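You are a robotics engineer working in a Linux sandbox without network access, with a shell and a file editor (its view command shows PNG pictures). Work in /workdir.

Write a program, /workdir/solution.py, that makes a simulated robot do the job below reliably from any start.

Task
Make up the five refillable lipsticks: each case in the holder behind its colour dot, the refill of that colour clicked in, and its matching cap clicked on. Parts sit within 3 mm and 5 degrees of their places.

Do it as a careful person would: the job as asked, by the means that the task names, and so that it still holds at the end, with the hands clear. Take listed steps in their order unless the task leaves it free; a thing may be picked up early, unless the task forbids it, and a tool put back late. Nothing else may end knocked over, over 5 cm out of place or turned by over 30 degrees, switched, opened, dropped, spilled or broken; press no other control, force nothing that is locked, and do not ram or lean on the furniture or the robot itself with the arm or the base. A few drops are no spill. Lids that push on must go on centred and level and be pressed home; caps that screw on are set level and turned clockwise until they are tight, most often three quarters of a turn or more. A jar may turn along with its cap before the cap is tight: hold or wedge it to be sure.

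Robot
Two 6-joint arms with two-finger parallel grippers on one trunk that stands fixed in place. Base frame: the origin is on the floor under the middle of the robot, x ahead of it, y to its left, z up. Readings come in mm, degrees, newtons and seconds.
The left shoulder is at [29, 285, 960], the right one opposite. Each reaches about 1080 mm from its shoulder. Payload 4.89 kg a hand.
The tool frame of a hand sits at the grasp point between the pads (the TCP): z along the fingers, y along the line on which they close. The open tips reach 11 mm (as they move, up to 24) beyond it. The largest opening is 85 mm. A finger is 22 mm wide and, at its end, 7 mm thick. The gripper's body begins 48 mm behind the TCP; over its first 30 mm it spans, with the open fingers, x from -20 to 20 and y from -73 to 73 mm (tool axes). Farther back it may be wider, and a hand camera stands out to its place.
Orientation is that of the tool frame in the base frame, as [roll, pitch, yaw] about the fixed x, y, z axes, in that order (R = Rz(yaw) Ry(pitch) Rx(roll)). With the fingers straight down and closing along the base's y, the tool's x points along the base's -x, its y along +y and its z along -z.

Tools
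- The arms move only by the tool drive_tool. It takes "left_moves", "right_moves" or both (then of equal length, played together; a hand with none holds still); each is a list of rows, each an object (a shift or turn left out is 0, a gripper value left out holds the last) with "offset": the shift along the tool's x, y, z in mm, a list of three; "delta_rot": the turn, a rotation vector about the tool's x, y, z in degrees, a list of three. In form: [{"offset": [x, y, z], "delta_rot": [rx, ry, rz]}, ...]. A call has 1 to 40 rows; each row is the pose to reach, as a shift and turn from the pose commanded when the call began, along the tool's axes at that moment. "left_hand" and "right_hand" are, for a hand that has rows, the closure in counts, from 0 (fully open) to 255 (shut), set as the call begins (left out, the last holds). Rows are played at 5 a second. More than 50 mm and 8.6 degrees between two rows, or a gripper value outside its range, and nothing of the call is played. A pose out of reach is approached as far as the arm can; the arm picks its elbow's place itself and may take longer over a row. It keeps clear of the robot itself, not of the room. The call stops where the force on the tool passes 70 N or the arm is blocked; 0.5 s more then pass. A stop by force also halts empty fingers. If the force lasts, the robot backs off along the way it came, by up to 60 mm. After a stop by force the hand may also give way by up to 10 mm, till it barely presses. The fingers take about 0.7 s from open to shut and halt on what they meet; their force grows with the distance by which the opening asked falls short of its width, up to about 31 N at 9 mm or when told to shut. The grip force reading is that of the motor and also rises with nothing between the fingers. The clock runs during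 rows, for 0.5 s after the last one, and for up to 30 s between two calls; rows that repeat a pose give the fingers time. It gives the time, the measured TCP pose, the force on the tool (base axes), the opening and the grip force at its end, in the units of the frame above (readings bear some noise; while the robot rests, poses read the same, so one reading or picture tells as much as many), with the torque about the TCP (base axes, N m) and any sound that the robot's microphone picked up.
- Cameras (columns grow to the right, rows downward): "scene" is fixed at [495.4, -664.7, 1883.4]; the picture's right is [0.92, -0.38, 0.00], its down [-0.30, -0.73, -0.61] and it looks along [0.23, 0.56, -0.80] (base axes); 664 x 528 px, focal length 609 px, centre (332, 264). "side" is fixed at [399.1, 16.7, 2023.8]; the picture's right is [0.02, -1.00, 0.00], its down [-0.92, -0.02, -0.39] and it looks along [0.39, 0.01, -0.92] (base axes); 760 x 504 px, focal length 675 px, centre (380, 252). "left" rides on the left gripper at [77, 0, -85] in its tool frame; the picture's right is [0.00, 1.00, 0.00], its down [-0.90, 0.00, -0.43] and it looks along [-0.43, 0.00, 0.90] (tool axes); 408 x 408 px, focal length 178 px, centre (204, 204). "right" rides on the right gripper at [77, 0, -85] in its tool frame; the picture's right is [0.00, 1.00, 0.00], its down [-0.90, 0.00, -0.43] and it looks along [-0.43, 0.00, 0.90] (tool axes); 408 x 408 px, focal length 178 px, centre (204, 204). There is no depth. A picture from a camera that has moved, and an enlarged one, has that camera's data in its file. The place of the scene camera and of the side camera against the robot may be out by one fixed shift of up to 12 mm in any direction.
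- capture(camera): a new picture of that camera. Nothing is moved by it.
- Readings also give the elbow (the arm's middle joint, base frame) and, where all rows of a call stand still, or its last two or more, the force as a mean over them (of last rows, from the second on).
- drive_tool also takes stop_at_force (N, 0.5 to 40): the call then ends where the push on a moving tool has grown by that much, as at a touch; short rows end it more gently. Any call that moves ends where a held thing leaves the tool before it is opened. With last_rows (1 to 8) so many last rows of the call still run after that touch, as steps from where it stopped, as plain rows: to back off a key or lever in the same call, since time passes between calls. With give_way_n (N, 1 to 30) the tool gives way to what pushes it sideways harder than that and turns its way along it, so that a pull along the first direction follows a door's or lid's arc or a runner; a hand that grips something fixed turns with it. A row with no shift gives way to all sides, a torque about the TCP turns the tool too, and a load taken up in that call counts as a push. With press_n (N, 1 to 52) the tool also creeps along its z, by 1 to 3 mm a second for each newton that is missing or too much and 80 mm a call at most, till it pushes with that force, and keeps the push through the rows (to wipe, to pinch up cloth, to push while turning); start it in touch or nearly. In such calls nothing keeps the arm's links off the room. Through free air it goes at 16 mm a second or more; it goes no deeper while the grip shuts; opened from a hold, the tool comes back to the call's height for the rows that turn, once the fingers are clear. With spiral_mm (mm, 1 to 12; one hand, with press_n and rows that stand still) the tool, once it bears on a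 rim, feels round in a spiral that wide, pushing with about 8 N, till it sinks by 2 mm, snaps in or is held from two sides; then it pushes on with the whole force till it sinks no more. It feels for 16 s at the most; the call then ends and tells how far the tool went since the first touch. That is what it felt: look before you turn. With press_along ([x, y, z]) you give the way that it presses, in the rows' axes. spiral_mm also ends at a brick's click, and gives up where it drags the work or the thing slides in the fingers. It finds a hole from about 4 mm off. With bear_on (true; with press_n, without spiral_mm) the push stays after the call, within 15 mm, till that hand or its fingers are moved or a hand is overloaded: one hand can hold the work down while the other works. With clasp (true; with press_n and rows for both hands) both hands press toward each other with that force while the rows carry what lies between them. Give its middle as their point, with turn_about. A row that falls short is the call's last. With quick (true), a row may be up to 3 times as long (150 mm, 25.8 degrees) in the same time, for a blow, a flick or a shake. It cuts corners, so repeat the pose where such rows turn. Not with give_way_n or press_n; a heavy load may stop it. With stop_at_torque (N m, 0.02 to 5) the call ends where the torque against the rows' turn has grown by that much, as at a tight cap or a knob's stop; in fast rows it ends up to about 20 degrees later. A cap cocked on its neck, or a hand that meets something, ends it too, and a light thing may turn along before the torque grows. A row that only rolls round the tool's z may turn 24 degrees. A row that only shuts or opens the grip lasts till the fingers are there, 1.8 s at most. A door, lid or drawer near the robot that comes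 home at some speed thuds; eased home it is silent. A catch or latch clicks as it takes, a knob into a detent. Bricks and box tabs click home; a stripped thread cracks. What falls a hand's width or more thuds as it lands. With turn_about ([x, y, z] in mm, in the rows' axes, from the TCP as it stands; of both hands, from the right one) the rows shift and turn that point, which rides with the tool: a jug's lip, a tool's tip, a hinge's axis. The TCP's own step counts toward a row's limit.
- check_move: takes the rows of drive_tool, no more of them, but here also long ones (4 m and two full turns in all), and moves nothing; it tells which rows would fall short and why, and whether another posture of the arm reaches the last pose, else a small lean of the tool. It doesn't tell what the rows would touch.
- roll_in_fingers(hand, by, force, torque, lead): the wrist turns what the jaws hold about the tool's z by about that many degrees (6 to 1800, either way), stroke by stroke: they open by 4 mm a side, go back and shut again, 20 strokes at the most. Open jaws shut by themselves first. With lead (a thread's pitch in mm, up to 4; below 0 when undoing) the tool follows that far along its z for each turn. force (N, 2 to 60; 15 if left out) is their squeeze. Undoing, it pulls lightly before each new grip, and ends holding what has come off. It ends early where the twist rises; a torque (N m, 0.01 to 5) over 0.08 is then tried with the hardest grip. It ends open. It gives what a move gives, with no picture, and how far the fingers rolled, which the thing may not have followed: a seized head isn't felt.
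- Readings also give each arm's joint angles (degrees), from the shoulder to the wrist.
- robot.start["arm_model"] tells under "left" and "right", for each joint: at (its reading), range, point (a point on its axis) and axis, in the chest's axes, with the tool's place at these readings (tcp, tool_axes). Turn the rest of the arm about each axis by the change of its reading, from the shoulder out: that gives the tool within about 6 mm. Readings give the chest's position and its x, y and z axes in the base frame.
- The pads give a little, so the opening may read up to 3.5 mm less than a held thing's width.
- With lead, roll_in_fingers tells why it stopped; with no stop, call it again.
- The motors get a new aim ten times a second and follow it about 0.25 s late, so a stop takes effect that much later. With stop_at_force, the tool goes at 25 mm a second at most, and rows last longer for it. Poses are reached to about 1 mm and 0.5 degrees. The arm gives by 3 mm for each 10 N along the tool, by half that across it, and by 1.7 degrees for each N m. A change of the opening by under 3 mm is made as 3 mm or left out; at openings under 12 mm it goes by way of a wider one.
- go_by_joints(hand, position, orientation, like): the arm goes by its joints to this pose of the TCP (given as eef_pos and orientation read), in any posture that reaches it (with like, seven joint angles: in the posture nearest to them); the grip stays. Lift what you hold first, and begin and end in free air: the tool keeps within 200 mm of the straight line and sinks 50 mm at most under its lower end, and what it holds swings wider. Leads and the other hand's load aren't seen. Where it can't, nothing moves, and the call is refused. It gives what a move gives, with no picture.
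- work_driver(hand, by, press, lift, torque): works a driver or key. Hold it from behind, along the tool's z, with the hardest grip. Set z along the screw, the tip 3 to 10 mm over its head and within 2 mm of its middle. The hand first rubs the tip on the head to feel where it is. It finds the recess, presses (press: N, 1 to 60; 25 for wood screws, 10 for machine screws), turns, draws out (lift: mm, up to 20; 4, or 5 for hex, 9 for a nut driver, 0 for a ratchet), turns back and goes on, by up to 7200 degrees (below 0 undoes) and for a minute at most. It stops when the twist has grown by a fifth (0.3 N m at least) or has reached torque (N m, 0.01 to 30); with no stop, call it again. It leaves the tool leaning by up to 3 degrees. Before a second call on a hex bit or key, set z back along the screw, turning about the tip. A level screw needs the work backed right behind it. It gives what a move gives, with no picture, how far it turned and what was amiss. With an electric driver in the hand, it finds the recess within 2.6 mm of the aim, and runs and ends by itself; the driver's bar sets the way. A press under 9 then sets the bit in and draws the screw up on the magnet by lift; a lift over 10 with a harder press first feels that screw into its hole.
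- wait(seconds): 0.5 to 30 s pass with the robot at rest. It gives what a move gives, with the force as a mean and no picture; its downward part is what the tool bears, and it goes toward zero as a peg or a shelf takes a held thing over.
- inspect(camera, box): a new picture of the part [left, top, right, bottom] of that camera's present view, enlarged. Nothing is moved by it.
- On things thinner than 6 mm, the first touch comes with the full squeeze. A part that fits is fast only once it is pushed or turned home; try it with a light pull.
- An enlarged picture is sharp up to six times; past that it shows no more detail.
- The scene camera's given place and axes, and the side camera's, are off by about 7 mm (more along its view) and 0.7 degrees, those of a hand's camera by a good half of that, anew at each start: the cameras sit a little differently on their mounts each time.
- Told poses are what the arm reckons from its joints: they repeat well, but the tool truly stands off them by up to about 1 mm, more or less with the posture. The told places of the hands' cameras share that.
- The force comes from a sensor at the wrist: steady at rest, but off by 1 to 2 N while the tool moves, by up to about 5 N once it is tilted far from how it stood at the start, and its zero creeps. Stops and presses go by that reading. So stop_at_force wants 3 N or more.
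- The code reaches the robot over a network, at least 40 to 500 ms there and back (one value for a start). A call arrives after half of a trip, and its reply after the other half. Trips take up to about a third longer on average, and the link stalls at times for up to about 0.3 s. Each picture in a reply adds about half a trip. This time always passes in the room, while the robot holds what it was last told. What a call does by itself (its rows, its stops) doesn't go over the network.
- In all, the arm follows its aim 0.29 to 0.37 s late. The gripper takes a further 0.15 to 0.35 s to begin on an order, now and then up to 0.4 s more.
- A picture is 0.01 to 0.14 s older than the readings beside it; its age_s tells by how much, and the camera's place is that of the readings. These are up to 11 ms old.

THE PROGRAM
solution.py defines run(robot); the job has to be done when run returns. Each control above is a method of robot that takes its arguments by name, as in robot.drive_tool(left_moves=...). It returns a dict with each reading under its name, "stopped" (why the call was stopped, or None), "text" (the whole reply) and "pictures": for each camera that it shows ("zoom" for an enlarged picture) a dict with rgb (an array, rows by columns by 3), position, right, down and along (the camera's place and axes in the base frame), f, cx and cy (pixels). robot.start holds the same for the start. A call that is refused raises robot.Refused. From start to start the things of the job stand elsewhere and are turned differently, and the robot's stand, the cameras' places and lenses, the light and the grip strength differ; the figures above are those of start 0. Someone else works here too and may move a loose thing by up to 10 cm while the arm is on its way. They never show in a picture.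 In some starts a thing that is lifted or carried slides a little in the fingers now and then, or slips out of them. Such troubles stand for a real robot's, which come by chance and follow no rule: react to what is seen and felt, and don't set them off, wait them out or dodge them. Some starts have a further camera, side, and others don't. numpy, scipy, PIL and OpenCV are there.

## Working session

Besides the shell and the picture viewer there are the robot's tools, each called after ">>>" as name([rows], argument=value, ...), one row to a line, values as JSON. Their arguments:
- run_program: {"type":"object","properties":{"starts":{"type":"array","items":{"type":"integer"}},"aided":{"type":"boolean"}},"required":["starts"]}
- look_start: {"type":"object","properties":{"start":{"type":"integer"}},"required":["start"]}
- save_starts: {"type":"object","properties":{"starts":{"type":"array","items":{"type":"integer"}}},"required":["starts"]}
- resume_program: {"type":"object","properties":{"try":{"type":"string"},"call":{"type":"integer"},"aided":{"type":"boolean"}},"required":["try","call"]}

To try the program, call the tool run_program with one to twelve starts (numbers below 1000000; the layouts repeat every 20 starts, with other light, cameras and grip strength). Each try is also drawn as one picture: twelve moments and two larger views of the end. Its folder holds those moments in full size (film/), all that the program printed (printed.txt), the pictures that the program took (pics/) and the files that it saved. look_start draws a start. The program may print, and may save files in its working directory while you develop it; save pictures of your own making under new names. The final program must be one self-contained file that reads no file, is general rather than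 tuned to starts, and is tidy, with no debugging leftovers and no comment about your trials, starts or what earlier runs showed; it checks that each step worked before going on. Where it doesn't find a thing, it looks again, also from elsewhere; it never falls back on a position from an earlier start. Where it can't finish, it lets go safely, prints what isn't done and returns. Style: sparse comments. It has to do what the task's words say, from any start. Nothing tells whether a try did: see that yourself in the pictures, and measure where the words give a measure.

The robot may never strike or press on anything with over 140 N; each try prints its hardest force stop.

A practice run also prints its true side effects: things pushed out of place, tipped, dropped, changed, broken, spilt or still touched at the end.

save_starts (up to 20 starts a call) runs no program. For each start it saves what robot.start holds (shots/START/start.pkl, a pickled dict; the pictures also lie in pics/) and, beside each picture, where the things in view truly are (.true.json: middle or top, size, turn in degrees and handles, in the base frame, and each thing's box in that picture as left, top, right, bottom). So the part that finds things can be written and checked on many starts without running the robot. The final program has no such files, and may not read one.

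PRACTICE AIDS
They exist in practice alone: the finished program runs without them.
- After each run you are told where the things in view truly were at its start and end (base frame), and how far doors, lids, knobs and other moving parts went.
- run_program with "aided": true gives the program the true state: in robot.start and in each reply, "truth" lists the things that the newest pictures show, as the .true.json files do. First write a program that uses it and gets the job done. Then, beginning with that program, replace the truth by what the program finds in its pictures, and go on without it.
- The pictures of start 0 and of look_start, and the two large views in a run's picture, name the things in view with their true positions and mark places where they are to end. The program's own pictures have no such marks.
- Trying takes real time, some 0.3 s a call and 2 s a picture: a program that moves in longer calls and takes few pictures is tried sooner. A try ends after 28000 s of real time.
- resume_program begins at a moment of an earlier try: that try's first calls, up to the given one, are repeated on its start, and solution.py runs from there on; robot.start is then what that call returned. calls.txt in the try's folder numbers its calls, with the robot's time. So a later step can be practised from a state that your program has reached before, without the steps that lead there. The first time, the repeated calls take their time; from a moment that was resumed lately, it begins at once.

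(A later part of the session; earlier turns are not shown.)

```bash
cd /workdir && ls && wc -l src/*.py && cat stub.py && cat build.py
```

```text
__pycache__
build.py
dbg.py
devlib.py
lip.py
mont.py
noise.py
noise2.py
pics
replay.py
runs
shots
solution.py
src
start0
stub.py
sv.py
t1.py
t2.py
tplan.py
v
  161 src/a_base.py
   47 src/b_kit.py
  243 src/c_view.py
  187 src/d_arm.py
  231 src/e_scene.py
  122 src/f_plan.py
  361 src/g_job.py
 1352 total
import sys, pickle, time, traceback, zlib
sys.path.insert(0, '/workdir')
import numpy as np
import lip
np.set_printoptions(precision=2, suppress=True, linewidth=200)

class Rec:
    def __init__(self, robot):
        self._r = robot; self.Refused = robot.Refused; self.n = 0; self.t = 0
        self.f = open('rec.pkl', 'wb'); self.log = open('dev.txt', 'w')
        self.truth = {}; self.note(robot.start)
        pickle.dump(('start', {}, robot.start), self.f)
        self.start = {k: v for k, v in robot.start.items() if k != 'truth'}
    def note(self, r):
        for t in r.get('truth') or []:
            old = self.truth.get(t['name'])
            if old and 'lipstick' in t['name'] and 'centre' in t and (np.abs(np.subtract(old['centre'], t['centre'])).max() > 2 or abs(old.get('tilt',0)-t.get('tilt',0)) > 2):
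                self.say('      TRUE', t['name'], t['centre'], t.get('yaw'), t.get('tilt'))
            self.truth[t['name']] = t
    def say(self, *a):
        print(f'[{self.n} {self.t:.0f}s]', *[round(float(x), 2) if isinstance(x, (float, np.floating)) else x for x in a], file=self.log, flush=True)
    def __getattr__(self, name):
        def call(**kw):
            self.n += 1
            r = getattr(self._r, name)(**kw)
            pickle.dump((name, kw, r), self.f); self.f.flush()
            self.t = r.get('t', self.t)
            if r.get('stopped') or r.get('heard'):
                self.say('    ', name, 'STOP' if r.get('stopped') else '', str(r.get('stopped') or '')[:150].replace('the force on the tool changed by as much as was asked; the commanded pose now lies on the row\'s line, as far along as', 'touch'), r.get('heard', ''))
            self.note(r)
            return {k: v for k, v in r.items() if k != 'truth'}
        return call

def run(robot):
    rec = Rec(robot)
    lip.trace = lambda *a: rec.say(*a) if a[0] not in ('views', 'dots') else None
    lip.print = lambda *a: (rec.say('PRINT', *a), print(*a))
    t = time.time()
    try:
        lip.run(rec)
    except Exception:
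        rec.say(traceback.format_exc()); print(traceback.format_exc()[-600:])
    rec.say('END real', time.time() - t, 'cpu', time.process_time())
import glob
open('/workdir/lip.py','w').write(''.join(open(f).read() for f in sorted(glob.glob('/workdir/src/*.py'))))
```

```bash
cd /workdir && cat src/a_base.py src/b_kit.py src/c_view.py
```

```text
"""Makes up five refillable lipsticks: cases into the holder, refills into the cases, caps on.

Lengths are in mm and angles in degrees; a pose is a 4 x 4 matrix in the base frame.
A part's own frame has its origin in the middle of its foot and z along its axis.
"""
from contextlib import suppress
from functools import cache
from itertools import product

import cv2
import numpy as np
from scipy.optimize import least_squares, linear_sum_assignment
from scipy.spatial.transform import Rotation

HANDS = ('left', 'right')
KINDS = ('case', 'refill', 'cap')
UP = np.array([0., 0., 1.])


class Retry(Exception):
    """A step did not work out; the scene has to be looked at again."""


def unit(v):
    return v / (np.linalg.norm(v, axis=-1, keepdims=True) + 1e-12)


def ramp(x, low, high):
    return np.clip((x - low) / (high - low), 0, 1)


def wrap(angle, period=360):
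    return (angle + period / 2) % period - period / 2


def pose(rotation, position):
    T = np.eye(4)
    T[:3, :3], T[:3, 3] = rotation, position
    return T


def shift(x=0, y=0, z=0):
    return pose(np.eye(3), (x, y, z))


def turn(x=0, y=0, z=0):
    return pose(cv2.Rodrigues(np.radians([x, y, z]))[0], 0)


def inv(T):
    return pose(T[:3, :3].T, -T[:3, :3].T @ T[:3, 3])


def rotvec(T):
    return Rotation.from_matrix(T[:3, :3]).as_rotvec(degrees=True)


def place(T, points):
    return np.asarray(points, float) @ T[:3, :3].T + T[:3, 3]


def yaw_of(T):
    return np.degrees(np.arctan2(T[1, 0] - T[0, 1], T[0, 0] + T[1, 1]))


def tilt_of(T):
    return np.degrees(np.arccos(np.clip(T[2, 2], -1, 1)))


def grid(*axes):
    return np.stack(np.meshgrid(*axes, indexing='ij'), -1).reshape(-1, len(axes))


def cells(low, high, step):
    n = max(1, round((high - low) / step))
    return low + (np.arange(n) + .5) * (high - low) / n


# Shapes

def square(half_x, half_y=None, x=0, y=0):
    return np.array([[1, -1], [1, 1], [-1, 1], [-1, -1]]) * [half_x, half_y or half_x] + [x, y]


def circle(radius, x=0, y=0, sides=20):
    a = np.arange(sides) * 2 * np.pi / sides
    return radius * np.c_[np.cos(a), np.sin(a)] + [x, y]


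def sides_of(outline):
    for a, b in zip(outline, np.roll(outline, -1, 0)):
        length = np.linalg.norm(b - a)
        along = np.r_[b - a, 0] / length
        yield np.r_[a, 0], along, np.cross(along, UP), length


class Solid:
    """A convex prism, given by its corners and its bounding planes."""

    def __init__(self, corners, planes):
        self.corners, self.planes = corners, planes
        self.middle, self.low, self.high = corners.mean(0), corners.min(0), corners.max(0)

    @classmethod
    def prism(cls, outline, low, high):
        planes = [np.r_[out, -out @ start] for start, _, out, _ in sides_of(outline)]
        corners = [[x, y, z] for x, y in outline for z in (low, high)]
        return cls(np.array(corners, float), np.array(planes + [[0, 0, 1, -high], [0, 0, -1, low]]))

    def at(self, T):
        return Solid(place(T, self.corners), self.planes @ inv(T))

    def distance(self, points):
        return (points @ self.planes[:, :3].T + self.planes[:, 3]).max(-1)


class Model:
    """A rigid thing: its solids, the edges that show in a picture and its painted skin."""

    def __init__(self, step):
        self.step, self.solids = step, []
        self.edges = np.zeros((0, 13))  # point, tangent, normals of both faces, 1 if only an outline
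        self.skin = np.zeros((0, 7))  # point, normal, area
        self.paint = np.zeros(0, int)

    def loop(self, outline, z, normal, wall=False):
        for start, along, out, length in sides_of(outline):
            other = out if wall else normal
            self.edges = np.vstack([self.edges] + [
                np.r_[start + along * s + UP * z, along, other if normal is None else normal, other, 0]
                for s in cells(0, length, self.step / 2)])
        return self

    def coat(self, points, normal, area, paint):
        rows = np.c_[points, np.tile(np.r_[normal, area], (len(points), 1))]
        self.skin = np.vstack([self.skin, rows])
        self.paint = np.r_[self.paint, [paint] * len(points)].astype(int)

    def patch(self, outline, z, normal, paint, holes=()):
        xs, ys = (cells(a, b, self.step) for a, b in zip(outline.min(0), outline.max(0)))
        points = grid(xs, ys, [z])
        keep = Solid.prism(outline, z - 1, z + 1).distance(points) < 0
        for hole in holes:
            keep &= Solid.prism(hole, z - 1, z + 1).distance(points) > 0
        self.coat(points[keep], normal, np.ptp(outline, axis=0).prod() / len(points), paint)
        return self

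    def prism(self, outline, low, high, paint=None):
        self.solids.append(Solid.prism(outline, low, high))
        sides = list(sides_of(outline))
        for k, (start, along, out, length) in enumerate(sides):
            self.edges = np.vstack([self.edges] + [
                np.r_[start + UP * z, UP, out, sides[k - 1][2], len(sides) > 4]
                for z in cells(low, high, self.step / 2)])
            if paint is not None:
                sz = grid(cells(0, length, self.step), cells(low, high, self.step))
                self.coat(start + sz[:, :1] * along + sz[:, 1:] * UP, out, length * (high - low) / len(sz), paint)
        return self

    def at(self, T):
        return [solid.at(T) for solid in self.solids]


# The kit

COLOUR, PLAIN, WOOD, GREY, DARK = range(5)
HALF = 11.4
LENGTH = {'case': 34, 'refill': 65, 'cap': 51}
WIDTH = {'case': 23, 'refill': 16, 'cap': 23}
HOLDER_HEIGHT, RACK_HEIGHT, BOARD_THICKNESS = 27, 18, 9
SEAT = {'case': -15, 'refill': -2.6, 'cap': 19.2}  # height of a fitted part's foot over the holder's top
POCKET_X, DOT_X, POCKET_Y = 6, -18.3, (92, 46, 0, -46, -92)
BOARD_OUTLINE, HOLDER_OUTLINE, RACK_OUTLINE = square(95, 400), square(29.8, 117.7), square(45, 115, y=-265)


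def make_models():
    body, bore = square(HALF), circle(8.2)
    case = Model(4.5).prism(body, 0, 30.5, COLOUR).prism(body, 30.5, 34)
    case.loop(body, 0, -UP, True).loop(body, 30.5, None, True).loop(body, 34, UP, True).loop(bore, 34, UP)
    case.patch(body, 0, -UP, COLOUR).patch(body, 34, UP, PLAIN, [bore])

    cap = Model(4.5).prism(body, 0, 42).prism(body, 42, 51, COLOUR)
    cap.loop(body, 0, -UP, True).loop(body, 42, None, True).loop(body, 51, UP, True).patch(body, 51, UP, COLOUR)

    sleeve, band, bullet = circle(7.8), circle(8), circle(6.2)
    refill = Model(4.5).prism(sleeve, 0, 35.4, COLOUR).prism(band, 35.4, 45).prism(bullet, 46, 57, COLOUR)
    refill.loop(sleeve, 0, -UP, True).loop(band, 35.4, None, True).loop(band, 45, None, True)
    refill.loop(bullet, 46, None, True).patch(sleeve, 0, -UP, COLOUR).patch(bullet, 59, UP, COLOUR)
    refill.solids.append(Solid.prism(circle(5.5), 57, 65))

    holder = Model(4).prism(HOLDER_OUTLINE, -HOLDER_HEIGHT, 0)
    holder.edges = holder.edges[:0]
    holder.loop(HOLDER_OUTLINE, 0, UP)
    for y in POCKET_Y:
        dot = circle(7.5, DOT_X, y)
        holder.loop(dot, 0, UP).loop(square(12.1, x=POCKET_X, y=y), 0, UP)
        holder.patch(dot, 0, UP, COLOUR).patch(circle(11.5, DOT_X, y), 0, UP, GREY, [circle(8.5, DOT_X, y)])

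    board = Model(16).prism(BOARD_OUTLINE, -BOARD_THICKNESS, 0).prism(RACK_OUTLINE, 0, RACK_HEIGHT)
    board.edges = board.edges[:0]
    board.loop(BOARD_OUTLINE, 0, UP).loop(RACK_OUTLINE, RACK_HEIGHT, UP)
    board.patch(BOARD_OUTLINE, 0, UP, WOOD, [HOLDER_OUTLINE, RACK_OUTLINE])
    board.patch(HOLDER_OUTLINE, HOLDER_HEIGHT, UP, GREY).patch(RACK_OUTLINE, RACK_HEIGHT, UP, DARK)
    board.patch(square(125, 430), -BOARD_THICKNESS, UP, GREY, [BOARD_OUTLINE])
    return {'case': case, 'cap': cap, 'refill': refill, 'holder': holder, 'board': board}


MODELS = make_models()


# Seeing

WOOD_TINT = np.array([1.2, 1, .76])


def told_camera(picture):
    u, _, vt = np.linalg.svd(np.c_[picture['right'], picture['down'], picture['along']])
    return pose(u @ vt, picture['position'])


def grey_balance(rgb):
    pixels = rgb.reshape(-1, 3).astype(float)
    pixels = pixels[(pixels.min(1) > 40) & (pixels.max(1) < 250)]
    return np.median(pixels / pixels[:, 1:2], 0) if len(pixels) > 100 else np.ones(3)


def vivid(rgb):
    light = rgb.mean(-1, keepdims=True)
    return light + 3 * (rgb - light)


class View:
    """One picture, with a soft map for each paint and the depth of what is known to be in it."""

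    def __init__(self, picture, cast, fix=np.eye(4)):
        self.told = told_camera(picture)
        self.camera = self.told @ fix
        self.f, self.centre = picture['f'], np.array([picture['cx'], picture['cy']]) - .5
        self.raw = picture['rgb']
        self.size = np.array(self.raw.shape[1::-1])
        self.depth = np.full(self.raw.shape[:2], np.inf, np.float32)
        self.balance(cast)

    def balance(self, cast):
        self.rgb = cv2.GaussianBlur((self.raw / cast).astype(np.float32), (0, 0), .8)
        r, g, b = cv2.split(self.rgb)
        value = self.rgb.max(-1)
        redness, warmth = (r - 2 * g + b) / (value + 20), (r - b) / (value + 20)
        colour = np.maximum(ramp(redness, .04, .11), ramp(warmth, .34, .42) * ramp(redness, -.03, .01))
        grey = (1 - colour) * ramp(warmth, .24, .14)
        dark = (1 - colour) * ramp(value / np.percentile(value, 80), .7, .5)
        self.maps = np.stack([colour, 1 - colour, 1 - colour - grey, grey, dark])

    @property
    def eye(self):
        return self.camera[:3, 3]

    def project(self, points):
        local = (points - self.eye) @ self.camera[:3, :3]
        depth = np.maximum(local[..., 2], 1e-3)
        return self.centre + self.f * local[..., :2] / depth[..., None], depth

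    def rays(self, pixels):
        flat = (pixels - self.centre) / self.f
        return np.concatenate([flat, np.ones_like(flat[..., :1])], -1) @ self.camera[:3, :3].T

    def hit(self, pixels, z):
        rays = self.rays(pixels)
        return self.eye + rays * (z - self.eye[2]) / np.minimum(rays[..., 2:], -1e-3)

    def index(self, pixels):
        column, row = np.moveaxis(np.clip(np.rint(pixels), 0, self.size - 1).astype(int), -1, 0)
        return row, column

    def shows(self, pixels, depth, blockers=None):
        inside = ((pixels > 1) & (pixels < self.size - 2)).all(-1) & (depth > 1)
        return inside & (depth < (self.depth if blockers is None else blockers)[self.index(pixels)] + 4)

    def lines(self, directions, tolerance):
        """For each direction in space, how clearly an edge of that direction passes near each pixel."""
        du, dv = (cv2.Sobel(vivid(self.rgb), -1, *order, scale=.2) for order in ((1, 0), (0, 1)))
        uu, uv, vv = (du * du).sum(-1), (du * dv).sum(-1), (dv * dv).sum(-1)
        angle = np.arctan2(2 * uv, uu - vv) / 2
        slope = np.sqrt(np.hypot(2 * uv, uu - vv)) / (cv2.blur(self.rgb.mean(-1), (7, 7)) + 30)
        strength = slope ** 2 / (slope ** 2 + .1 ** 2) * (slope > .9 * cv2.dilate(slope, np.ones((3, 3), np.uint8)))
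        rays = unit(self.rays(np.dstack(np.meshgrid(*map(np.arange, self.size)))))
        normals = unit(np.cross(rays, np.dstack([-np.sin(angle), np.cos(angle)]) @ self.camera[:3, :2].T))
        askew = np.abs(normals @ directions.T) / np.sqrt(1.001 - (rays @ directions.T) ** 2)
        found = (strength[..., None] * ramp(askew, .42, .22)).astype(np.float32)
        width = 2 * max(round(tolerance) - 1, 0) + 1
        return cv2.GaussianBlur(cv2.dilate(found, np.ones((width, width), np.uint8)), (0, 0), tolerance / 2)

    def render(self, solids):
        """Depth picture of the solids, a little fattened."""
        small = np.full((self.size[::-1] + 1) // 2, np.inf, np.float32)
        for solid in solids:
            pixels = self.project(solid.corners)[0] / 2
            u0, v0 = np.clip(pixels.min(0), 0, small.shape[::-1]).astype(int)
            u1, v1 = np.clip(pixels.max(0) + 2, 0, small.shape[::-1]).astype(int)
            if u0 >= u1 or v0 >= v1:
                continue
            rays = self.rays(np.dstack(np.meshgrid(np.arange(u0, u1), np.arange(v0, v1))) * 2 + .5)
            slope = rays @ solid.planes[:, :3].T + 1e-9
            reach = -(solid.planes @ np.r_[self.eye, 1]) / slope
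            enter, leave = np.where(slope < 0, reach, 0).max(-1), np.where(slope > 0, reach, np.inf).min(-1)
            small[v0:v1, u0:u1] = np.minimum(small[v0:v1, u0:u1], np.where(enter < leave, enter, np.inf))
        full = cv2.resize(small, tuple(self.size.tolist()), interpolation=cv2.INTER_NEAREST)
        return cv2.erode(full, np.ones((3, 3), np.uint8))


def paint_score(views, model, poses, offsets=np.zeros((1, 3)), only=None):
    """For each pose and offset: the skin area (mm2) seen in its paint, and all the skin area seen."""
    good, seen = np.zeros((2, len(poses), len(offsets)))
    for k, T in enumerate(poses):
        points, normals = place(T, model.skin[:, :3]), model.skin[:, 3:6] @ T[:3, :3].T
        for view in views:
            area = model.skin[:, 6] * (unit(view.eye - points) * normals).sum(1)
            front = (area > 0) & (only is None or model.paint == only)
            pixels, depth = view.project(points[front] + offsets[:, None])
            weight = area[front] * view.shows(pixels, depth)
            good[k] += (weight * view.maps[(model.paint[front], *view.index(pixels))]).sum(1)
            seen[k] += weight.sum(1)
    return good, seen


def best_pose(views, model, poses, offsets):
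    good, seen = paint_score(views, model, poses, offsets)
    score = 2 * good - seen
    k, j = np.unravel_index(score.argmax(), score.shape)
    return shift(*offsets[j]) @ poses[k], score[k, j], good[k, j] / (seen[k, j] + 1)


def edge_evidence(view, model, T, reach):
    """Looks across each visible model edge; gives the offsets (mm) and strengths of what it finds."""
    points = place(T, model.edges[:, :3])
    along, first, second = (model.edges[:, k:k + 3] @ T[:3, :3].T for k in (3, 6, 9))
    ray = unit(points - view.eye)
    first, second = (first * ray).sum(1) < 0, (second * ray).sum(1) < 0
    across = np.cross(along, ray)
    pixels, depth = view.project(points)
    keep = np.where(model.edges[:, 12] > 0, first != second, first | second)
    keep &= view.shows(pixels, depth) & (np.linalg.norm(across, axis=1) > .3)
    points, along, across = points[keep], along[keep], unit(across[keep])
    if len(points) < 5:
        return None
    step = max(.6 * np.median(depth[keep]) / view.f, .15)
    count = int(reach / step) + 3
    offsets = np.arange(-count, count + 1) * step
    profile = 0
    for slide in (-2 * step, 0, 2 * step):
        pixels = view.project((points + slide * along)[:, None] + offsets[:, None] * across[:, None])[0]
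        profile += cv2.remap(view.rgb, pixels.astype(np.float32), None, cv2.INTER_LINEAR, borderMode=cv2.BORDER_REPLICATE) / 3
    slope = np.linalg.norm(vivid(profile[:, 2:] - profile[:, :-2]), axis=-1) / (profile.mean((1, 2))[:, None] + 30)
    before, here, after = slope[:, :-2], slope[:, 1:-1], slope[:, 2:]
    peak = (here > before) & (here >= after)
    found = offsets[2:-2] + step * np.where(peak, .5 * (before - after) / (before - 2 * here + after - 1e-9), 0)
    return points, across, found, peak * here ** 2 / (here ** 2 + .08 ** 2), step


def align(views, model, T, freedom, axes=np.eye(3)):
    """Fits the model's edges; freedom is the spread allowed for shifts and turns along the axes.

    Gives the pose and, for each visible bit of edge, how well the pictures bear it out."""
    pivot = place(T, np.mean([solid.middle for solid in model.solids], 0))
    freedom, start, motion, support = np.array(freedom, float), T, np.zeros(6), np.zeros(1)
    for span in (3, 1.5, 1):
        evidence = [e for e in (edge_evidence(view, model, T, span) for view in views) if e]
        if not evidence:
            break
        rows = [np.c_[across @ axes, np.radians(np.cross(points - pivot, across) @ axes)] * freedom
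                for points, across, *_ in evidence]
        before = motion
        for spread in np.geomspace(span / 2, span / 5, 6):
            normal, target, shares = np.eye(6), np.zeros(6), []
            for J, (_, _, found, strength, step) in zip(rows, evidence):
                sigma = max(spread, 1.2 * step)
                weight = strength * np.exp(-.5 * ((found - (J @ (motion - before))[:, None]) / sigma) ** 2)
                shares.append(weight.max(1))
                weight = weight / (weight.sum(1, keepdims=True) + .3) / (2 * sigma) ** 2
                normal += J.T @ (J * weight.sum(1, keepdims=True))
                target += J.T @ (weight * (found + (J @ before)[:, None])).sum(1)
            motion = np.linalg.solve(normal, target)
        move, spin = (motion * freedom).reshape(2, 3) @ axes.T
        T = shift(*(pivot + move)) @ turn(*spin) @ shift(*-pivot) @ start
        support = np.concatenate(shares)
    return T, support


class Sweep:
    """Edges and colour from all the views, gathered on level planes, to try a pose at every spot of an area."""

    STEP, RIM = 2, 18
    DIRECTIONS = np.vstack([np.c_[circle(1, sides=16)[:8], np.zeros(8)], UP])

    def __init__(self, views, centre, radius):
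        self.count = int(2 * radius / self.STEP)
        axis = (np.arange(self.count + 2 * self.RIM) - self.RIM) * self.STEP - radius
        self.spots = np.dstack(np.meshgrid(axis + centre[0], axis + centre[1], 0, indexing='ij')).astype(np.float32)
        self.layers, self.maps = {}, {}
        for view in views:
            lines = view.lines(self.DIRECTIONS, 1.5 * view.f / np.linalg.norm(view.eye - centre))
            self.maps[view] = np.dstack([lines - .25, view.maps[COLOUR] - .25]).astype(np.float32)

    def layer(self, level):
        if level not in self.layers:
            total = 0
            for view, maps in self.maps.items():
                pixels, depth = view.project(self.spots + UP * 3 * level)
                total = total + maps[view.index(pixels)] * view.shows(pixels, depth)[..., None]
            self.layers[level] = np.moveaxis(total, -1, 0).copy()
        return self.layers[level]

    def inner(self, plane, i=0, j=0):
        return plane[self.RIM + i:self.RIM + i + self.count, self.RIM + j:self.RIM + j + self.count]

    def score(self, model, T):
        edges, skin = model.edges[::2], model.skin[model.paint == COLOUR][::2]
        first, second = edges[:, 6:9] @ T[2, :3], edges[:, 9:12] @ T[2, :3]
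        weights = np.where(edges[:, 12] > 0, .2 * (np.abs(first) < .5), .5 + .5 * np.clip(np.maximum(first, second), 0, 1))
        weights = np.r_[weights, .4 + .4 * skin[:, 3:6] @ T[2, :3]]
        channels = np.r_[np.abs(edges[:, 3:6] @ T[:3, :3].T @ self.DIRECTIONS.T).argmax(1), np.full(len(skin), -1)]
        spots = np.rint(place(T, np.vstack([edges[:, :3], skin[:, :3]])) / [self.STEP, self.STEP, 3]).astype(int)
        total = np.zeros((self.count, self.count), np.float32)
        for (i, j, level), channel, weight in zip(spots, channels, weights):
            if weight > .1:
                total += self.inner(self.layer(level)[channel], i, j) * np.float32(weight)
        return total

    def peaks(self, model, poses, allowed, most):
        """The best fitting of the poses, shifted to where they fit."""
        scores = np.array([self.score(model, T) for T in poses])
        best = scores.max(0) * allowed
        i, j = np.nonzero((best > 0) & (best == cv2.dilate(best, np.ones((9, 9), np.uint8))))
        return [shift(*self.inner(self.spots)[a, b]) @ poses[scores[:, a, b].argmax()]
                for a, b in sorted(zip(i, j), key=lambda at: -best[at])[:most]]


def find_board(views):
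    """Coarse pose of the kit's board: z up, x away from the robot, the rack on its -y side."""
    model, best = MODELS['board'], (None, 0, 0)
    sparse = Model(0)
    sparse.skin, sparse.paint = model.skin[::5], model.paint[::5]
    offsets = grid(np.arange(450, 1101, 25), np.arange(-400, 401, 25), [0])
    for z in (700, 760, 820):
        found = best_pose(views, sparse, [shift(z=z) @ turn(z=a) for a in range(-40, 41, 8)], offsets)
        best = max(best, found, key=lambda b: b[1])
    T = best[0]
    for step in (16, 8, 4) if T is not None else ():
        near = np.arange(-2, 3) * step
        T, _, fill = best_pose(views, model, [T @ turn(z=a / 6) for a in near], grid(near, near, near))
    return T if T is not None and fill > .6 else None
```

```bash
cd /workdir && cat src/d_arm.py src/e_scene.py
```

```text
# Moving

DOWN = np.diag([-1., 1, -1, 1])
SHUT, OPEN = 0, 85
TIP = 24  # how far the nearly shut fingers reach beyond the TCP


def upright_tool(yaw=0, lean=0):
    """Fingers down, the camera on the robot's side at yaw 0; a lean lifts the fingers away from that side."""
    return turn(z=yaw) @ turn(y=-lean) @ DOWN


def lean_of(tool):
    return tilt_of(tool @ DOWN)


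def gripper_boxes(gap):
    """Boxes (low corner, high corner) in the tool frame; the first four are the slim ends of the fingers."""
    inner, tip = gap / 2, TIP + .3 - 13.3 * (gap / OPEN) ** 3
    boxes = []
    for half, near, far, top, end in ((11, 0, 7.5, -38, 0), (7.5, 7.5, 14, -40, -7), (15, -1, 31, -56, -39)):
        for side in (1, -1):
            ys = sorted([side * (inner + near), side * (inner + far)])
            boxes.append(((-half, ys[0], tip + top), (half, ys[1], tip + end)))
    wide = 64 + gap / 7
    return boxes + [((-20, -wide, -100), (20, wide, -48)), ((-16, -wide + 12, -48), (16, wide - 12, tip - 56)),
                    ((-38, -38, -240), (38, 38, -100)), ((-56, -20, -124), (-30, 20, -80))]


@cache
def gripper_solids(gap):
    return [Solid.prism(square((b[0] - a[0]) / 2, (b[1] - a[1]) / 2, (a[0] + b[0]) / 2, (a[1] + b[1]) / 2), a[2], b[2])
            for k, (a, b) in enumerate(gripper_boxes(gap)) if k != 7]


@cache
def gripper_points(gap):
    clouds = []
    for k, (low, high) in enumerate(gripper_boxes(gap) + [((60, -22, -120), (102, 22, -76))]):
        step = 5.5 if k < 4 else 14
        cloud = grid(*(np.linspace(a, b, int(np.ceil(abs(b - a) / step)) + 1) for a, b in zip(low, high)))
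        clouds.append(cloud[((cloud == low) | (cloud == high)).any(1)])
    return np.vstack(clouds)


class Arm:
    def __init__(self, robot, side):
        self.robot, self.side = robot, side
        start = robot.start
        model = start['arm_model'][side]
        chest = pose(np.transpose(start['chest axes']), start['chest position'])
        self.used = np.ptp(model['range'], axis=1) > 0
        self.home, self.limits = np.array(model['at'])[self.used], np.array(model['range'])[self.used]
        self.points = place(chest, model['point'])[self.used]
        self.axes = unit(np.array(model['axis'])[self.used] @ chest[:3, :3].T)
        self.rest = chest @ pose(np.transpose(model['tool_axes']), model['tcp'])
        self.base = self.points[0]
        self.offset = np.eye(4)  # from this arm's own reckoning to the frame that both arms share
        self.heard = ''
        self.load = self.hold = None  # the part in the fingers and its pose in the tool frame
        self.read(start)
        self.picture = start['pictures'].get(side) or robot.capture(camera=side)['pictures'][side]
        self.mount = inv(self.tool) @ told_camera(self.picture)
        self.fix, self.cast = np.eye(4), grey_balance(self.picture['rgb'])
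        self.parking = shift(self.base[0] + 420, self.base[1], self.base[2] + 80) @ DOWN

    def read(self, reply):
        rotation = Rotation.from_euler('xyz', reply[self.side + '_orientation'], degrees=True).as_matrix()
        self.reckoned = pose(rotation, reply[self.side + '_eef_pos'])
        self.gap = reply[self.side + '_finger_gap']
        self.joints = np.array(reply[self.side + '_joint angles'])[self.used]

    @property
    def tool(self):
        return self.offset @ self.reckoned

    def forward(self, joints):
        T, points, axes = np.eye(4), [], []
        for point, axis, angle in zip(self.points, self.axes, np.radians(joints - self.home)):
            points.append(place(T, point))
            axes.append(T[:3, :3] @ axis)
            rotation = cv2.Rodrigues(axis * angle)[0]
            T = T @ pose(rotation, point - rotation @ point)
        return T @ self.rest, np.array(points), np.array(axes)

    def solve(self, tool, floor=-np.inf):
        """Joint angles for the pose, or None if it is near the arm's limits or puts the wrist near the floor."""
        joints = self.home.copy()
        if np.linalg.norm(place(tool, -200 * UP) - self.base) > 1050:
            return None
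        for _ in range(25):
            now, points, axes = self.forward(joints)
            error = np.r_[tool[:3, 3] - now[:3, 3], 200 * np.radians(rotvec(tool @ inv(now)))]
            if np.linalg.norm(error) < .5:
                joints[-1] = wrap(joints[-1])
                free = (joints > self.limits[:, 0] + 14).all() and (joints < self.limits[:, 1] - 14).all()
                return joints if free and points[2:, 2].min() > floor + 95 else None
            J = np.c_[np.cross(axes, now[:3, 3] - points), 200 * axes]
            step = np.degrees(np.linalg.solve(J @ J.T + 25 * np.eye(6), J @ error))
            joints = np.maximum(joints + step * min(1, 30 / np.abs(step).max()), [-360, -360, 8, -360, -360, -360])
        return None

    def line(self, start, end, step=40):
        """Poses along a straight way, with the wrist rolling the way that its joint allows."""
        yaws = [yaw_of(T @ DOWN) for T in (start, end)]
        tilts = [rotvec(T @ DOWN @ turn(z=-yaw)) for T, yaw in zip((start, end), yaws)]
        swing = wrap(yaws[1] - yaws[0])
        if abs(swing) > 15:
            a, b = self.solve(start), self.solve(end)
            if b is not None:
                rough = ((b - (self.joints if a is None else a)) * self.axes[:, 2])[[0, -1]].sum()
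                swing = rough + wrap(swing - rough)
        way, tilt = end[:3, 3] - start[:3, 3], tilts[1] - tilts[0]
        count = int(max(np.linalg.norm(way) / step, (abs(swing) + np.linalg.norm(tilt)) / min(8, step / 4))) + 1
        return [shift(*(start[:3, 3] + s * way)) @ turn(*(tilts[0] + s * tilt)) @ turn(z=yaws[0] + s * swing) @ DOWN
                for s in np.arange(1, count + 1) / count]

    def drive(self, poses, gap=None, **options):
        """Plays the poses; gives the reason if it was stopped."""
        if gap is not None:
            options[self.side + '_hand'] = 255 if gap == SHUT else int(np.clip(3 * (OPEN - gap), 0, 255))
        while poses:
            steps = [inv(self.tool) @ T for T in poses[:40]]
            count = next((k for k, T in enumerate(steps) if np.linalg.norm(rotvec(T)) > 160), len(steps))
            rows = [{'offset': T[:3, 3].round(3).tolist(), 'delta_rot': rotvec(T).round(3).tolist()} for T in steps[:count]]
            try:
                reply = self.robot.drive_tool(**{self.side + '_moves': rows}, **options)
            except self.robot.Refused as refusal:
                raise Retry(f'a move was refused: {refusal}')
            self.read(reply)
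            self.heard += str(reply.get('heard', ''))
            if self.load and self.gap < 6:
                part, self.load = self.load, None
                part.lose(self.tool @ self.hold)
                raise Retry(f'the {part} left the fingers')
            if reply['stopped']:
                return reply['stopped']
            poses = poses[count:]
        return None

    def go(self, *targets, step=40, **options):
        poses, last = [], self.tool
        for target in targets:
            poses += self.line(last, target, step) + [target]
            last = target
        return self.drive(poses, **options)

    def grip(self, gap):
        self.drive([self.tool], gap)

    def rise(self, height):
        if stopped := self.go(shift(z=height) @ self.tool):
            raise Retry(stopped)

    def lower(self, goal, force=5):
        """Goes gently to the goal or to a touch; gives how far above the goal it ended."""
        self.go(goal, step=2, stop_at_force=force)
        return (self.tool - goal)[2, 3]

    def press(self, force, rows=3, **options):
        along = self.tool[:3, :3].T @ -UP
        self.drive([self.tool] * rows, press_n=force, press_along=along.tolist(), **options)

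    def view_pose(self, target, yaw, lean, slant, distance):
        """A pose that sees the target from that distance, slant degrees off the tool's z."""
        tool = upright_tool(yaw, lean)
        spot = (self.mount @ self.fix)[:3, 3] + place(turn(y=-slant), distance * UP)
        return shift(*(target - place(tool, spot))) @ tool

    def look(self, points):
        """A picture enlarged to the points."""
        whole = View(self.picture, self.cast)
        whole.camera = self.tool @ self.mount @ self.fix
        pixels = np.clip(whole.project(np.asarray(points, float))[0], 0, whole.size)
        side = int(np.clip(np.ptp(pixels, axis=0).max(), whole.size.min() / 6, whole.size.min()))
        left, top = np.clip((pixels.min(0) + pixels.max(0) - side) / 2, 0, whole.size - side).astype(int).tolist()
        if side > .9 * whole.size.min():
            picture = self.robot.capture(camera=self.side)['pictures'][self.side]
        else:
            picture = self.robot.inspect(camera=self.side, box=[left, top, left + side, top + side])['pictures']['zoom']
        view = View(picture, self.cast)
        view.camera = self.offset @ view.told @ self.fix
        view.tool = self.offset @ view.told @ inv(self.mount)
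        view.fingers = view.depth = view.render([solid.at(view.tool) for solid in gripper_solids(round(self.gap))])
        return view


# The scene

# Each colour as it looks from above, and on a side that mirrors the board; 1 is the board's green.
PALETTE = {'red': ((1.25, .3, .33), (.7, .38, .24)), 'pink': ((1.6, .85, 1.09), (.78, .44, .42)),
           'orange': ((1.65, .73, .36), (.92, .45, .22)), 'purple': ((.66, .35, .76), (.45, .3, .29)),
           'brown': ((.68, .42, .31), (.58, .42, .26))}


class Part:
    def __init__(self, kind, colour):
        self.kind, self.colour, self.model = kind, colour, MODELS[kind]
        self.pose = self.last_seen = None
        self.fitted, self.tries, self.searches = False, 0, 0

    def lose(self, T):
        self.pose, self.fitted, self.last_seen = None, False, middle(self.kind, T)

    def __str__(self):
        return f'{self.colour} {self.kind}'


def ball(centre, radius):
    return centre + radius * np.vstack([np.eye(3), -np.eye(3)])


def middle(kind, T):
    return place(T, UP * LENGTH[kind] / 2)


def tints(views, model, T):
    """The colour of each well seen face, relative to the board's brightness, and how far that face looks up."""
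    skin = model.skin[model.paint == COLOUR]
    points, normals = place(T, skin[:, :3]), skin[:, 3:6] @ T[:3, :3].T
    faces = np.abs(skin[:, 3:6]).argmax(1) * 2 + (skin[:, 3:6].sum(1) > 0)
    found = []
    for view in views:
        pixels, depth = view.project(points)
        seen = view.shows(pixels, depth) & ((unit(view.eye - points) * normals).sum(1) > .25)
        wood = view.rgb[..., 1][view.maps[WOOD] > .9]
        level = np.percentile(wood, 70) if len(wood) > 2000 else .7 * np.percentile(view.rgb[..., 1], 80)
        for face in np.unique(faces[seen]):
            samples = view.rgb[view.index(pixels[seen & (faces == face)])]
            if len(samples) > 3:
                found.append(np.r_[np.median(samples, 0) / level, normals[seen & (faces == face), 2].mean()])
    return np.reshape(found, (-1, 4))


def colour_costs(samples):
    """How badly each colour of the palette explains the samples, given any shade and glare."""
    side, shade, glare = grid(np.linspace(0, 1.2, 9), np.linspace(-1.2, .4, 17), np.r_[0, np.geomspace(.004, 1, 14)]).T[..., None]
    rgb, upward = samples[:, :3], samples[:, 3:] > .5
    oddness = 4 * shade.T ** 2 + np.where(upward, 4 * np.sqrt(glare.T) + 4 * side.T, 25 * np.sqrt(glare.T))
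    costs = []
    for top, flank in PALETTE.values():
        looks = ((np.exp(shade) * np.power(top, 1 - side) * np.power(flank, side)) ** 2.2 + glare) ** (1 / 2.2)
        error = np.linalg.norm(rgb[:, None] - looks, axis=-1) / (.025 * rgb.max(1, keepdims=True) + .005)
        costs.append(np.log1p((error ** 2 + oddness).min(1)).mean() if len(samples) else 2.)
    return np.array(costs)


def attitudes(kind):
    """The ways a part can rest, as poses about its middle, each with the height of that middle."""
    centred = shift(z=-LENGTH[kind] / 2)
    ends = [0] if kind == 'refill' else [0, 180]
    ways = [(LENGTH[kind] / 2, [turn(z=a) @ turn(y=end) @ centred for a in range(0, 1 if kind == 'refill' else 90, 10)])
            for end in ends]
    return ways + [(WIDTH[kind] / 2, [turn(z=a) @ turn(y=90) @ centred for a in range(0, 360, 10)])]


RESTING, SEATED, HELD = (3, 3, .3, .2, .2, 8), (1, 1, 3, 2, 2, 2), (2, .7, 2, .5, 4, .5)
LEAST_MERIT = 9


def judge(views, kind, T, freedom=RESTING, axes=np.eye(3)):
    """Fits a part to the views; gives the weight of the evidence for it, per view, and its pose."""
    T, support = align(views, MODELS[kind], T, freedom, axes)
    good, seen = np.ravel(paint_score(views, MODELS[kind], [T]))
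    coloured = paint_score(views, MODELS[kind], [T], only=COLOUR)[0].item()
    edges, paint = (support - .35).sum(), (good - .4 * seen) / 15
    return min(edges + paint, 3 * edges, coloured / 2) / len(views), T


def overlap(kind, T, other_kind, U):
    core = place(T, np.linspace(4, LENGTH[kind] - 4, 8)[:, None] * UP)
    return min(solid.distance(core).min() for solid in MODELS[other_kind].at(U)) < 3


class Scene:
    """Where the kit and its parts are, as far as is known."""

    def __init__(self, board):
        self.board, self.holder = board, board @ shift(z=HOLDER_HEIGHT)
        self.pockets = {}
        self.parts = {(kind, colour): Part(kind, colour) for kind in KINDS for colour in PALETTE}

    @property
    def table(self):
        return self.board[2, 3] - BOARD_THICKNESS

    def furniture(self):
        table = Solid.prism(square(400, 900), -60, -BOARD_THICKNESS).at(self.board)
        return [table] + MODELS['board'].at(self.board) + MODELS['holder'].at(self.holder)

    def part_solids(self, but=()):
        return [solid for part in self.parts.values() if part.pose is not None and part not in but
                for solid in part.model.at(part.pose)]

    def ground(self, points):
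        top = self.table
        for solid in self.furniture()[1:]:
            over = solid.distance(points * [1, 1, 0] + solid.middle * UP) < 0
            top = np.where(over, np.maximum(top, solid.high[2]), top)
        return top

    def seat(self, part):
        return self.holder @ shift(POCKET_X, self.pockets[part.colour], SEAT[part.kind])

    def cover(self, view, but=()):
        """Tells the view what may hide the parts in `but`."""
        view.depth = np.minimum(view.fingers, view.render(self.furniture()[2:] + self.part_solids(but)))

    def locate_holder(self, view, spread):
        """The holder's pose as this view alone has it, or None."""
        T, model = self.holder, MODELS['holder']
        view.depth = np.minimum(view.fingers, view.render(self.part_solids()))
        while spread > 1:
            near = np.linspace(-spread, spread, 2 * min(int(spread / 3) + 2, 12) + 1)
            poses = [T @ turn(z=a * spread) for a in (-.2, -.1, 0, .1, .2)]
            T, _, fill = best_pose([view], model, poses, grid(near, near, [-spread / 2, 0, spread / 2]))
            spread /= 4
        T, support = align([view], model, T, (3, 3, 5, .3, .3, 2))
        trace('holder', (T - self.holder)[:3, 3], yaw_of(T) - yaw_of(self.holder), support.mean(), len(support), fill)
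        return T if support.mean() > .3 and fill > .6 else None

    def move_holder(self, T):
        T = shift(T[0, 3], T[1, 3], self.holder[2, 3]) @ turn(z=yaw_of(T))
        for part in self.parts.values():
            if part.fitted:
                part.pose = T @ inv(self.holder) @ part.pose
        self.holder = T

    def clearance(self, points, obstacles):
        low, high = points.min(0) - 25, points.max(0) + 25
        near = [solid for solid in obstacles if (solid.high > low).all() and (solid.low < high).all()]
        return min((solid.distance(points).min() for solid in near), default=25)

    def hand_clearance(self, tool, gap, obstacles):
        """Least distance from the hand to the obstacles and to the shelf of other things behind the board."""
        local = gripper_points(round(gap))
        x, y, z = place(inv(self.board) @ tool, local[local[:, 2] < -45]).T
        clutter = np.minimum(np.maximum(105 - x, z - 55), np.maximum(np.minimum(165 - x, 520 - np.abs(y)), z - 150))
        return min(self.clearance(place(tool, local), obstacles), clutter.min() + 10)

    def refind(self, view, part, freedom=RESTING):
        """The pose of a part that is about where it was thought to be, or None."""
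        self.cover(view, [part])
        merit, T = max((judge([view], part.kind, shift(x, y) @ part.pose, freedom)
                        for x, y in ((0, 0), (3, 0), (-3, 0), (0, 3), (0, -3))), key=lambda fit: fit[0])
        trace('refind', str(part), merit, (T - part.pose)[:3, 3], rotvec(T @ inv(part.pose)))
        return T if merit > LEAST_MERIT else None

    def track(self, view, part, hold):
        """The pose in the tool frame of a held part, which may have slid or swung between the pads."""
        view.depth, fits = view.fingers, []
        pad = shift(z=TIP - 8)
        for sag, swing in product((0, -4, 4, 8, 12, 16), (0, -10, 10, -20, 20)):
            guess = shift(z=-sag) @ view.tool @ pad @ turn(y=swing) @ inv(pad) @ hold
            merit, T = judge([view], part.kind, guess, HELD, view.tool[:3, :3])
            fits.append((merit - abs(sag) / 4 - abs(swing) / 10, T))
        merit, T = max(fits, key=lambda fit: fit[0])
        merit, T = judge([view], part.kind, T, HELD, view.tool[:3, :3])
        trace('track', str(part), merit, (inv(view.tool) @ T - hold)[:3, 3], rotvec(inv(view.tool) @ T @ inv(hold)))
        return inv(view.tool) @ T if merit > LEAST_MERIT else None

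    def guesses(self, views, centre, radius, kinds):
        """Resting poses that may fit what the views show near the centre."""
        sweep = Sweep(views, centre, radius)
        spots = sweep.inner(sweep.spots)
        ground = self.ground(spots)
        x, y, _ = np.moveaxis(place(inv(self.board), spots), -1, 0)
        within = (x < 170) & (np.linalg.norm((spots - centre)[..., :2], axis=-1) < 1.2 * radius)
        for kind in kinds:
            for (height, poses), floor in product(attitudes(kind), np.unique(ground)):
                feet = [floor]
                if height > HALF + 1 and floor > self.board[2, 3] + 1:
                    feet.append(floor + SEAT[kind] if floor > self.holder[2, 3] - 1 else self.board[2, 3])
                for foot in feet:
                    placed = [shift(z=foot + height) @ T for T in poses]
                    for T in sweep.peaks(MODELS[kind], placed, within & (ground == floor), 8):
                        yield kind, T

    def detect(self, views, centre, radius):
        """Finds the loose parts near the centre; gives (kind, pose, colour costs, merit) for each."""
        dots = [Solid.prism(circle(8, DOT_X, y), -1, .5).at(self.holder) for y in POCKET_Y]
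        for view in views:
            self.cover(view)
            view.depth[np.isfinite(view.render(dots + self.part_solids()))] = 0
        kinds = [kind for kind in KINDS if not all(self.parts[kind, colour].fitted for colour in PALETTE)]
        queue = [(*judge(views, kind, T), kind) for kind, T in self.guesses(views, centre, radius, kinds)]
        found = []
        while queue:
            queue.sort(key=lambda guess: guess[0])
            _, T, kind = queue.pop()
            merit, T = judge(views, kind, T)
            if merit < LEAST_MERIT or any(overlap(kind, T, *other[:2]) for other in found):
                continue
            if queue and merit < .9 * queue[-1][0]:
                queue.append((merit, T, kind))
                continue
            found.append((kind, T, colour_costs(tints(views, MODELS[kind], T)), merit))
            for view in views:
                view.depth[np.isfinite(view.render(MODELS[kind].at(T)))] = 0
        return found

    def take_stock(self, views, centre, radius):
        for part in self.parts.values():
            if not part.fitted and part.pose is not None and np.linalg.norm((part.pose[:3, 3] - centre)[:2]) < radius:
                part.lose(part.pose)
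        found = self.detect(views, centre, radius)
        for kind in KINDS:
            sightings = [(T, costs - min(merit, 25) / 10) for k, T, costs, merit in found if k == kind]
            loose = [(k, part) for k, colour in enumerate(PALETTE) if not (part := self.parts[kind, colour]).fitted]
            table = np.reshape([[costs[k] + .5 * (part.pose is not None) for k, part in loose] for _, costs in sightings],
                               (len(sightings), len(loose)))
            for row, column in zip(*linear_sum_assignment(table)):
                (T, costs), (k, part) = sightings[row], loose[column]
                trace('found', str(part), middle(kind, T).round(1), round(tilt_of(T)), costs[k], np.delete(costs, k).min() - costs[k])
                if costs[k] < costs.min() + .7:
                    part.pose = T
```

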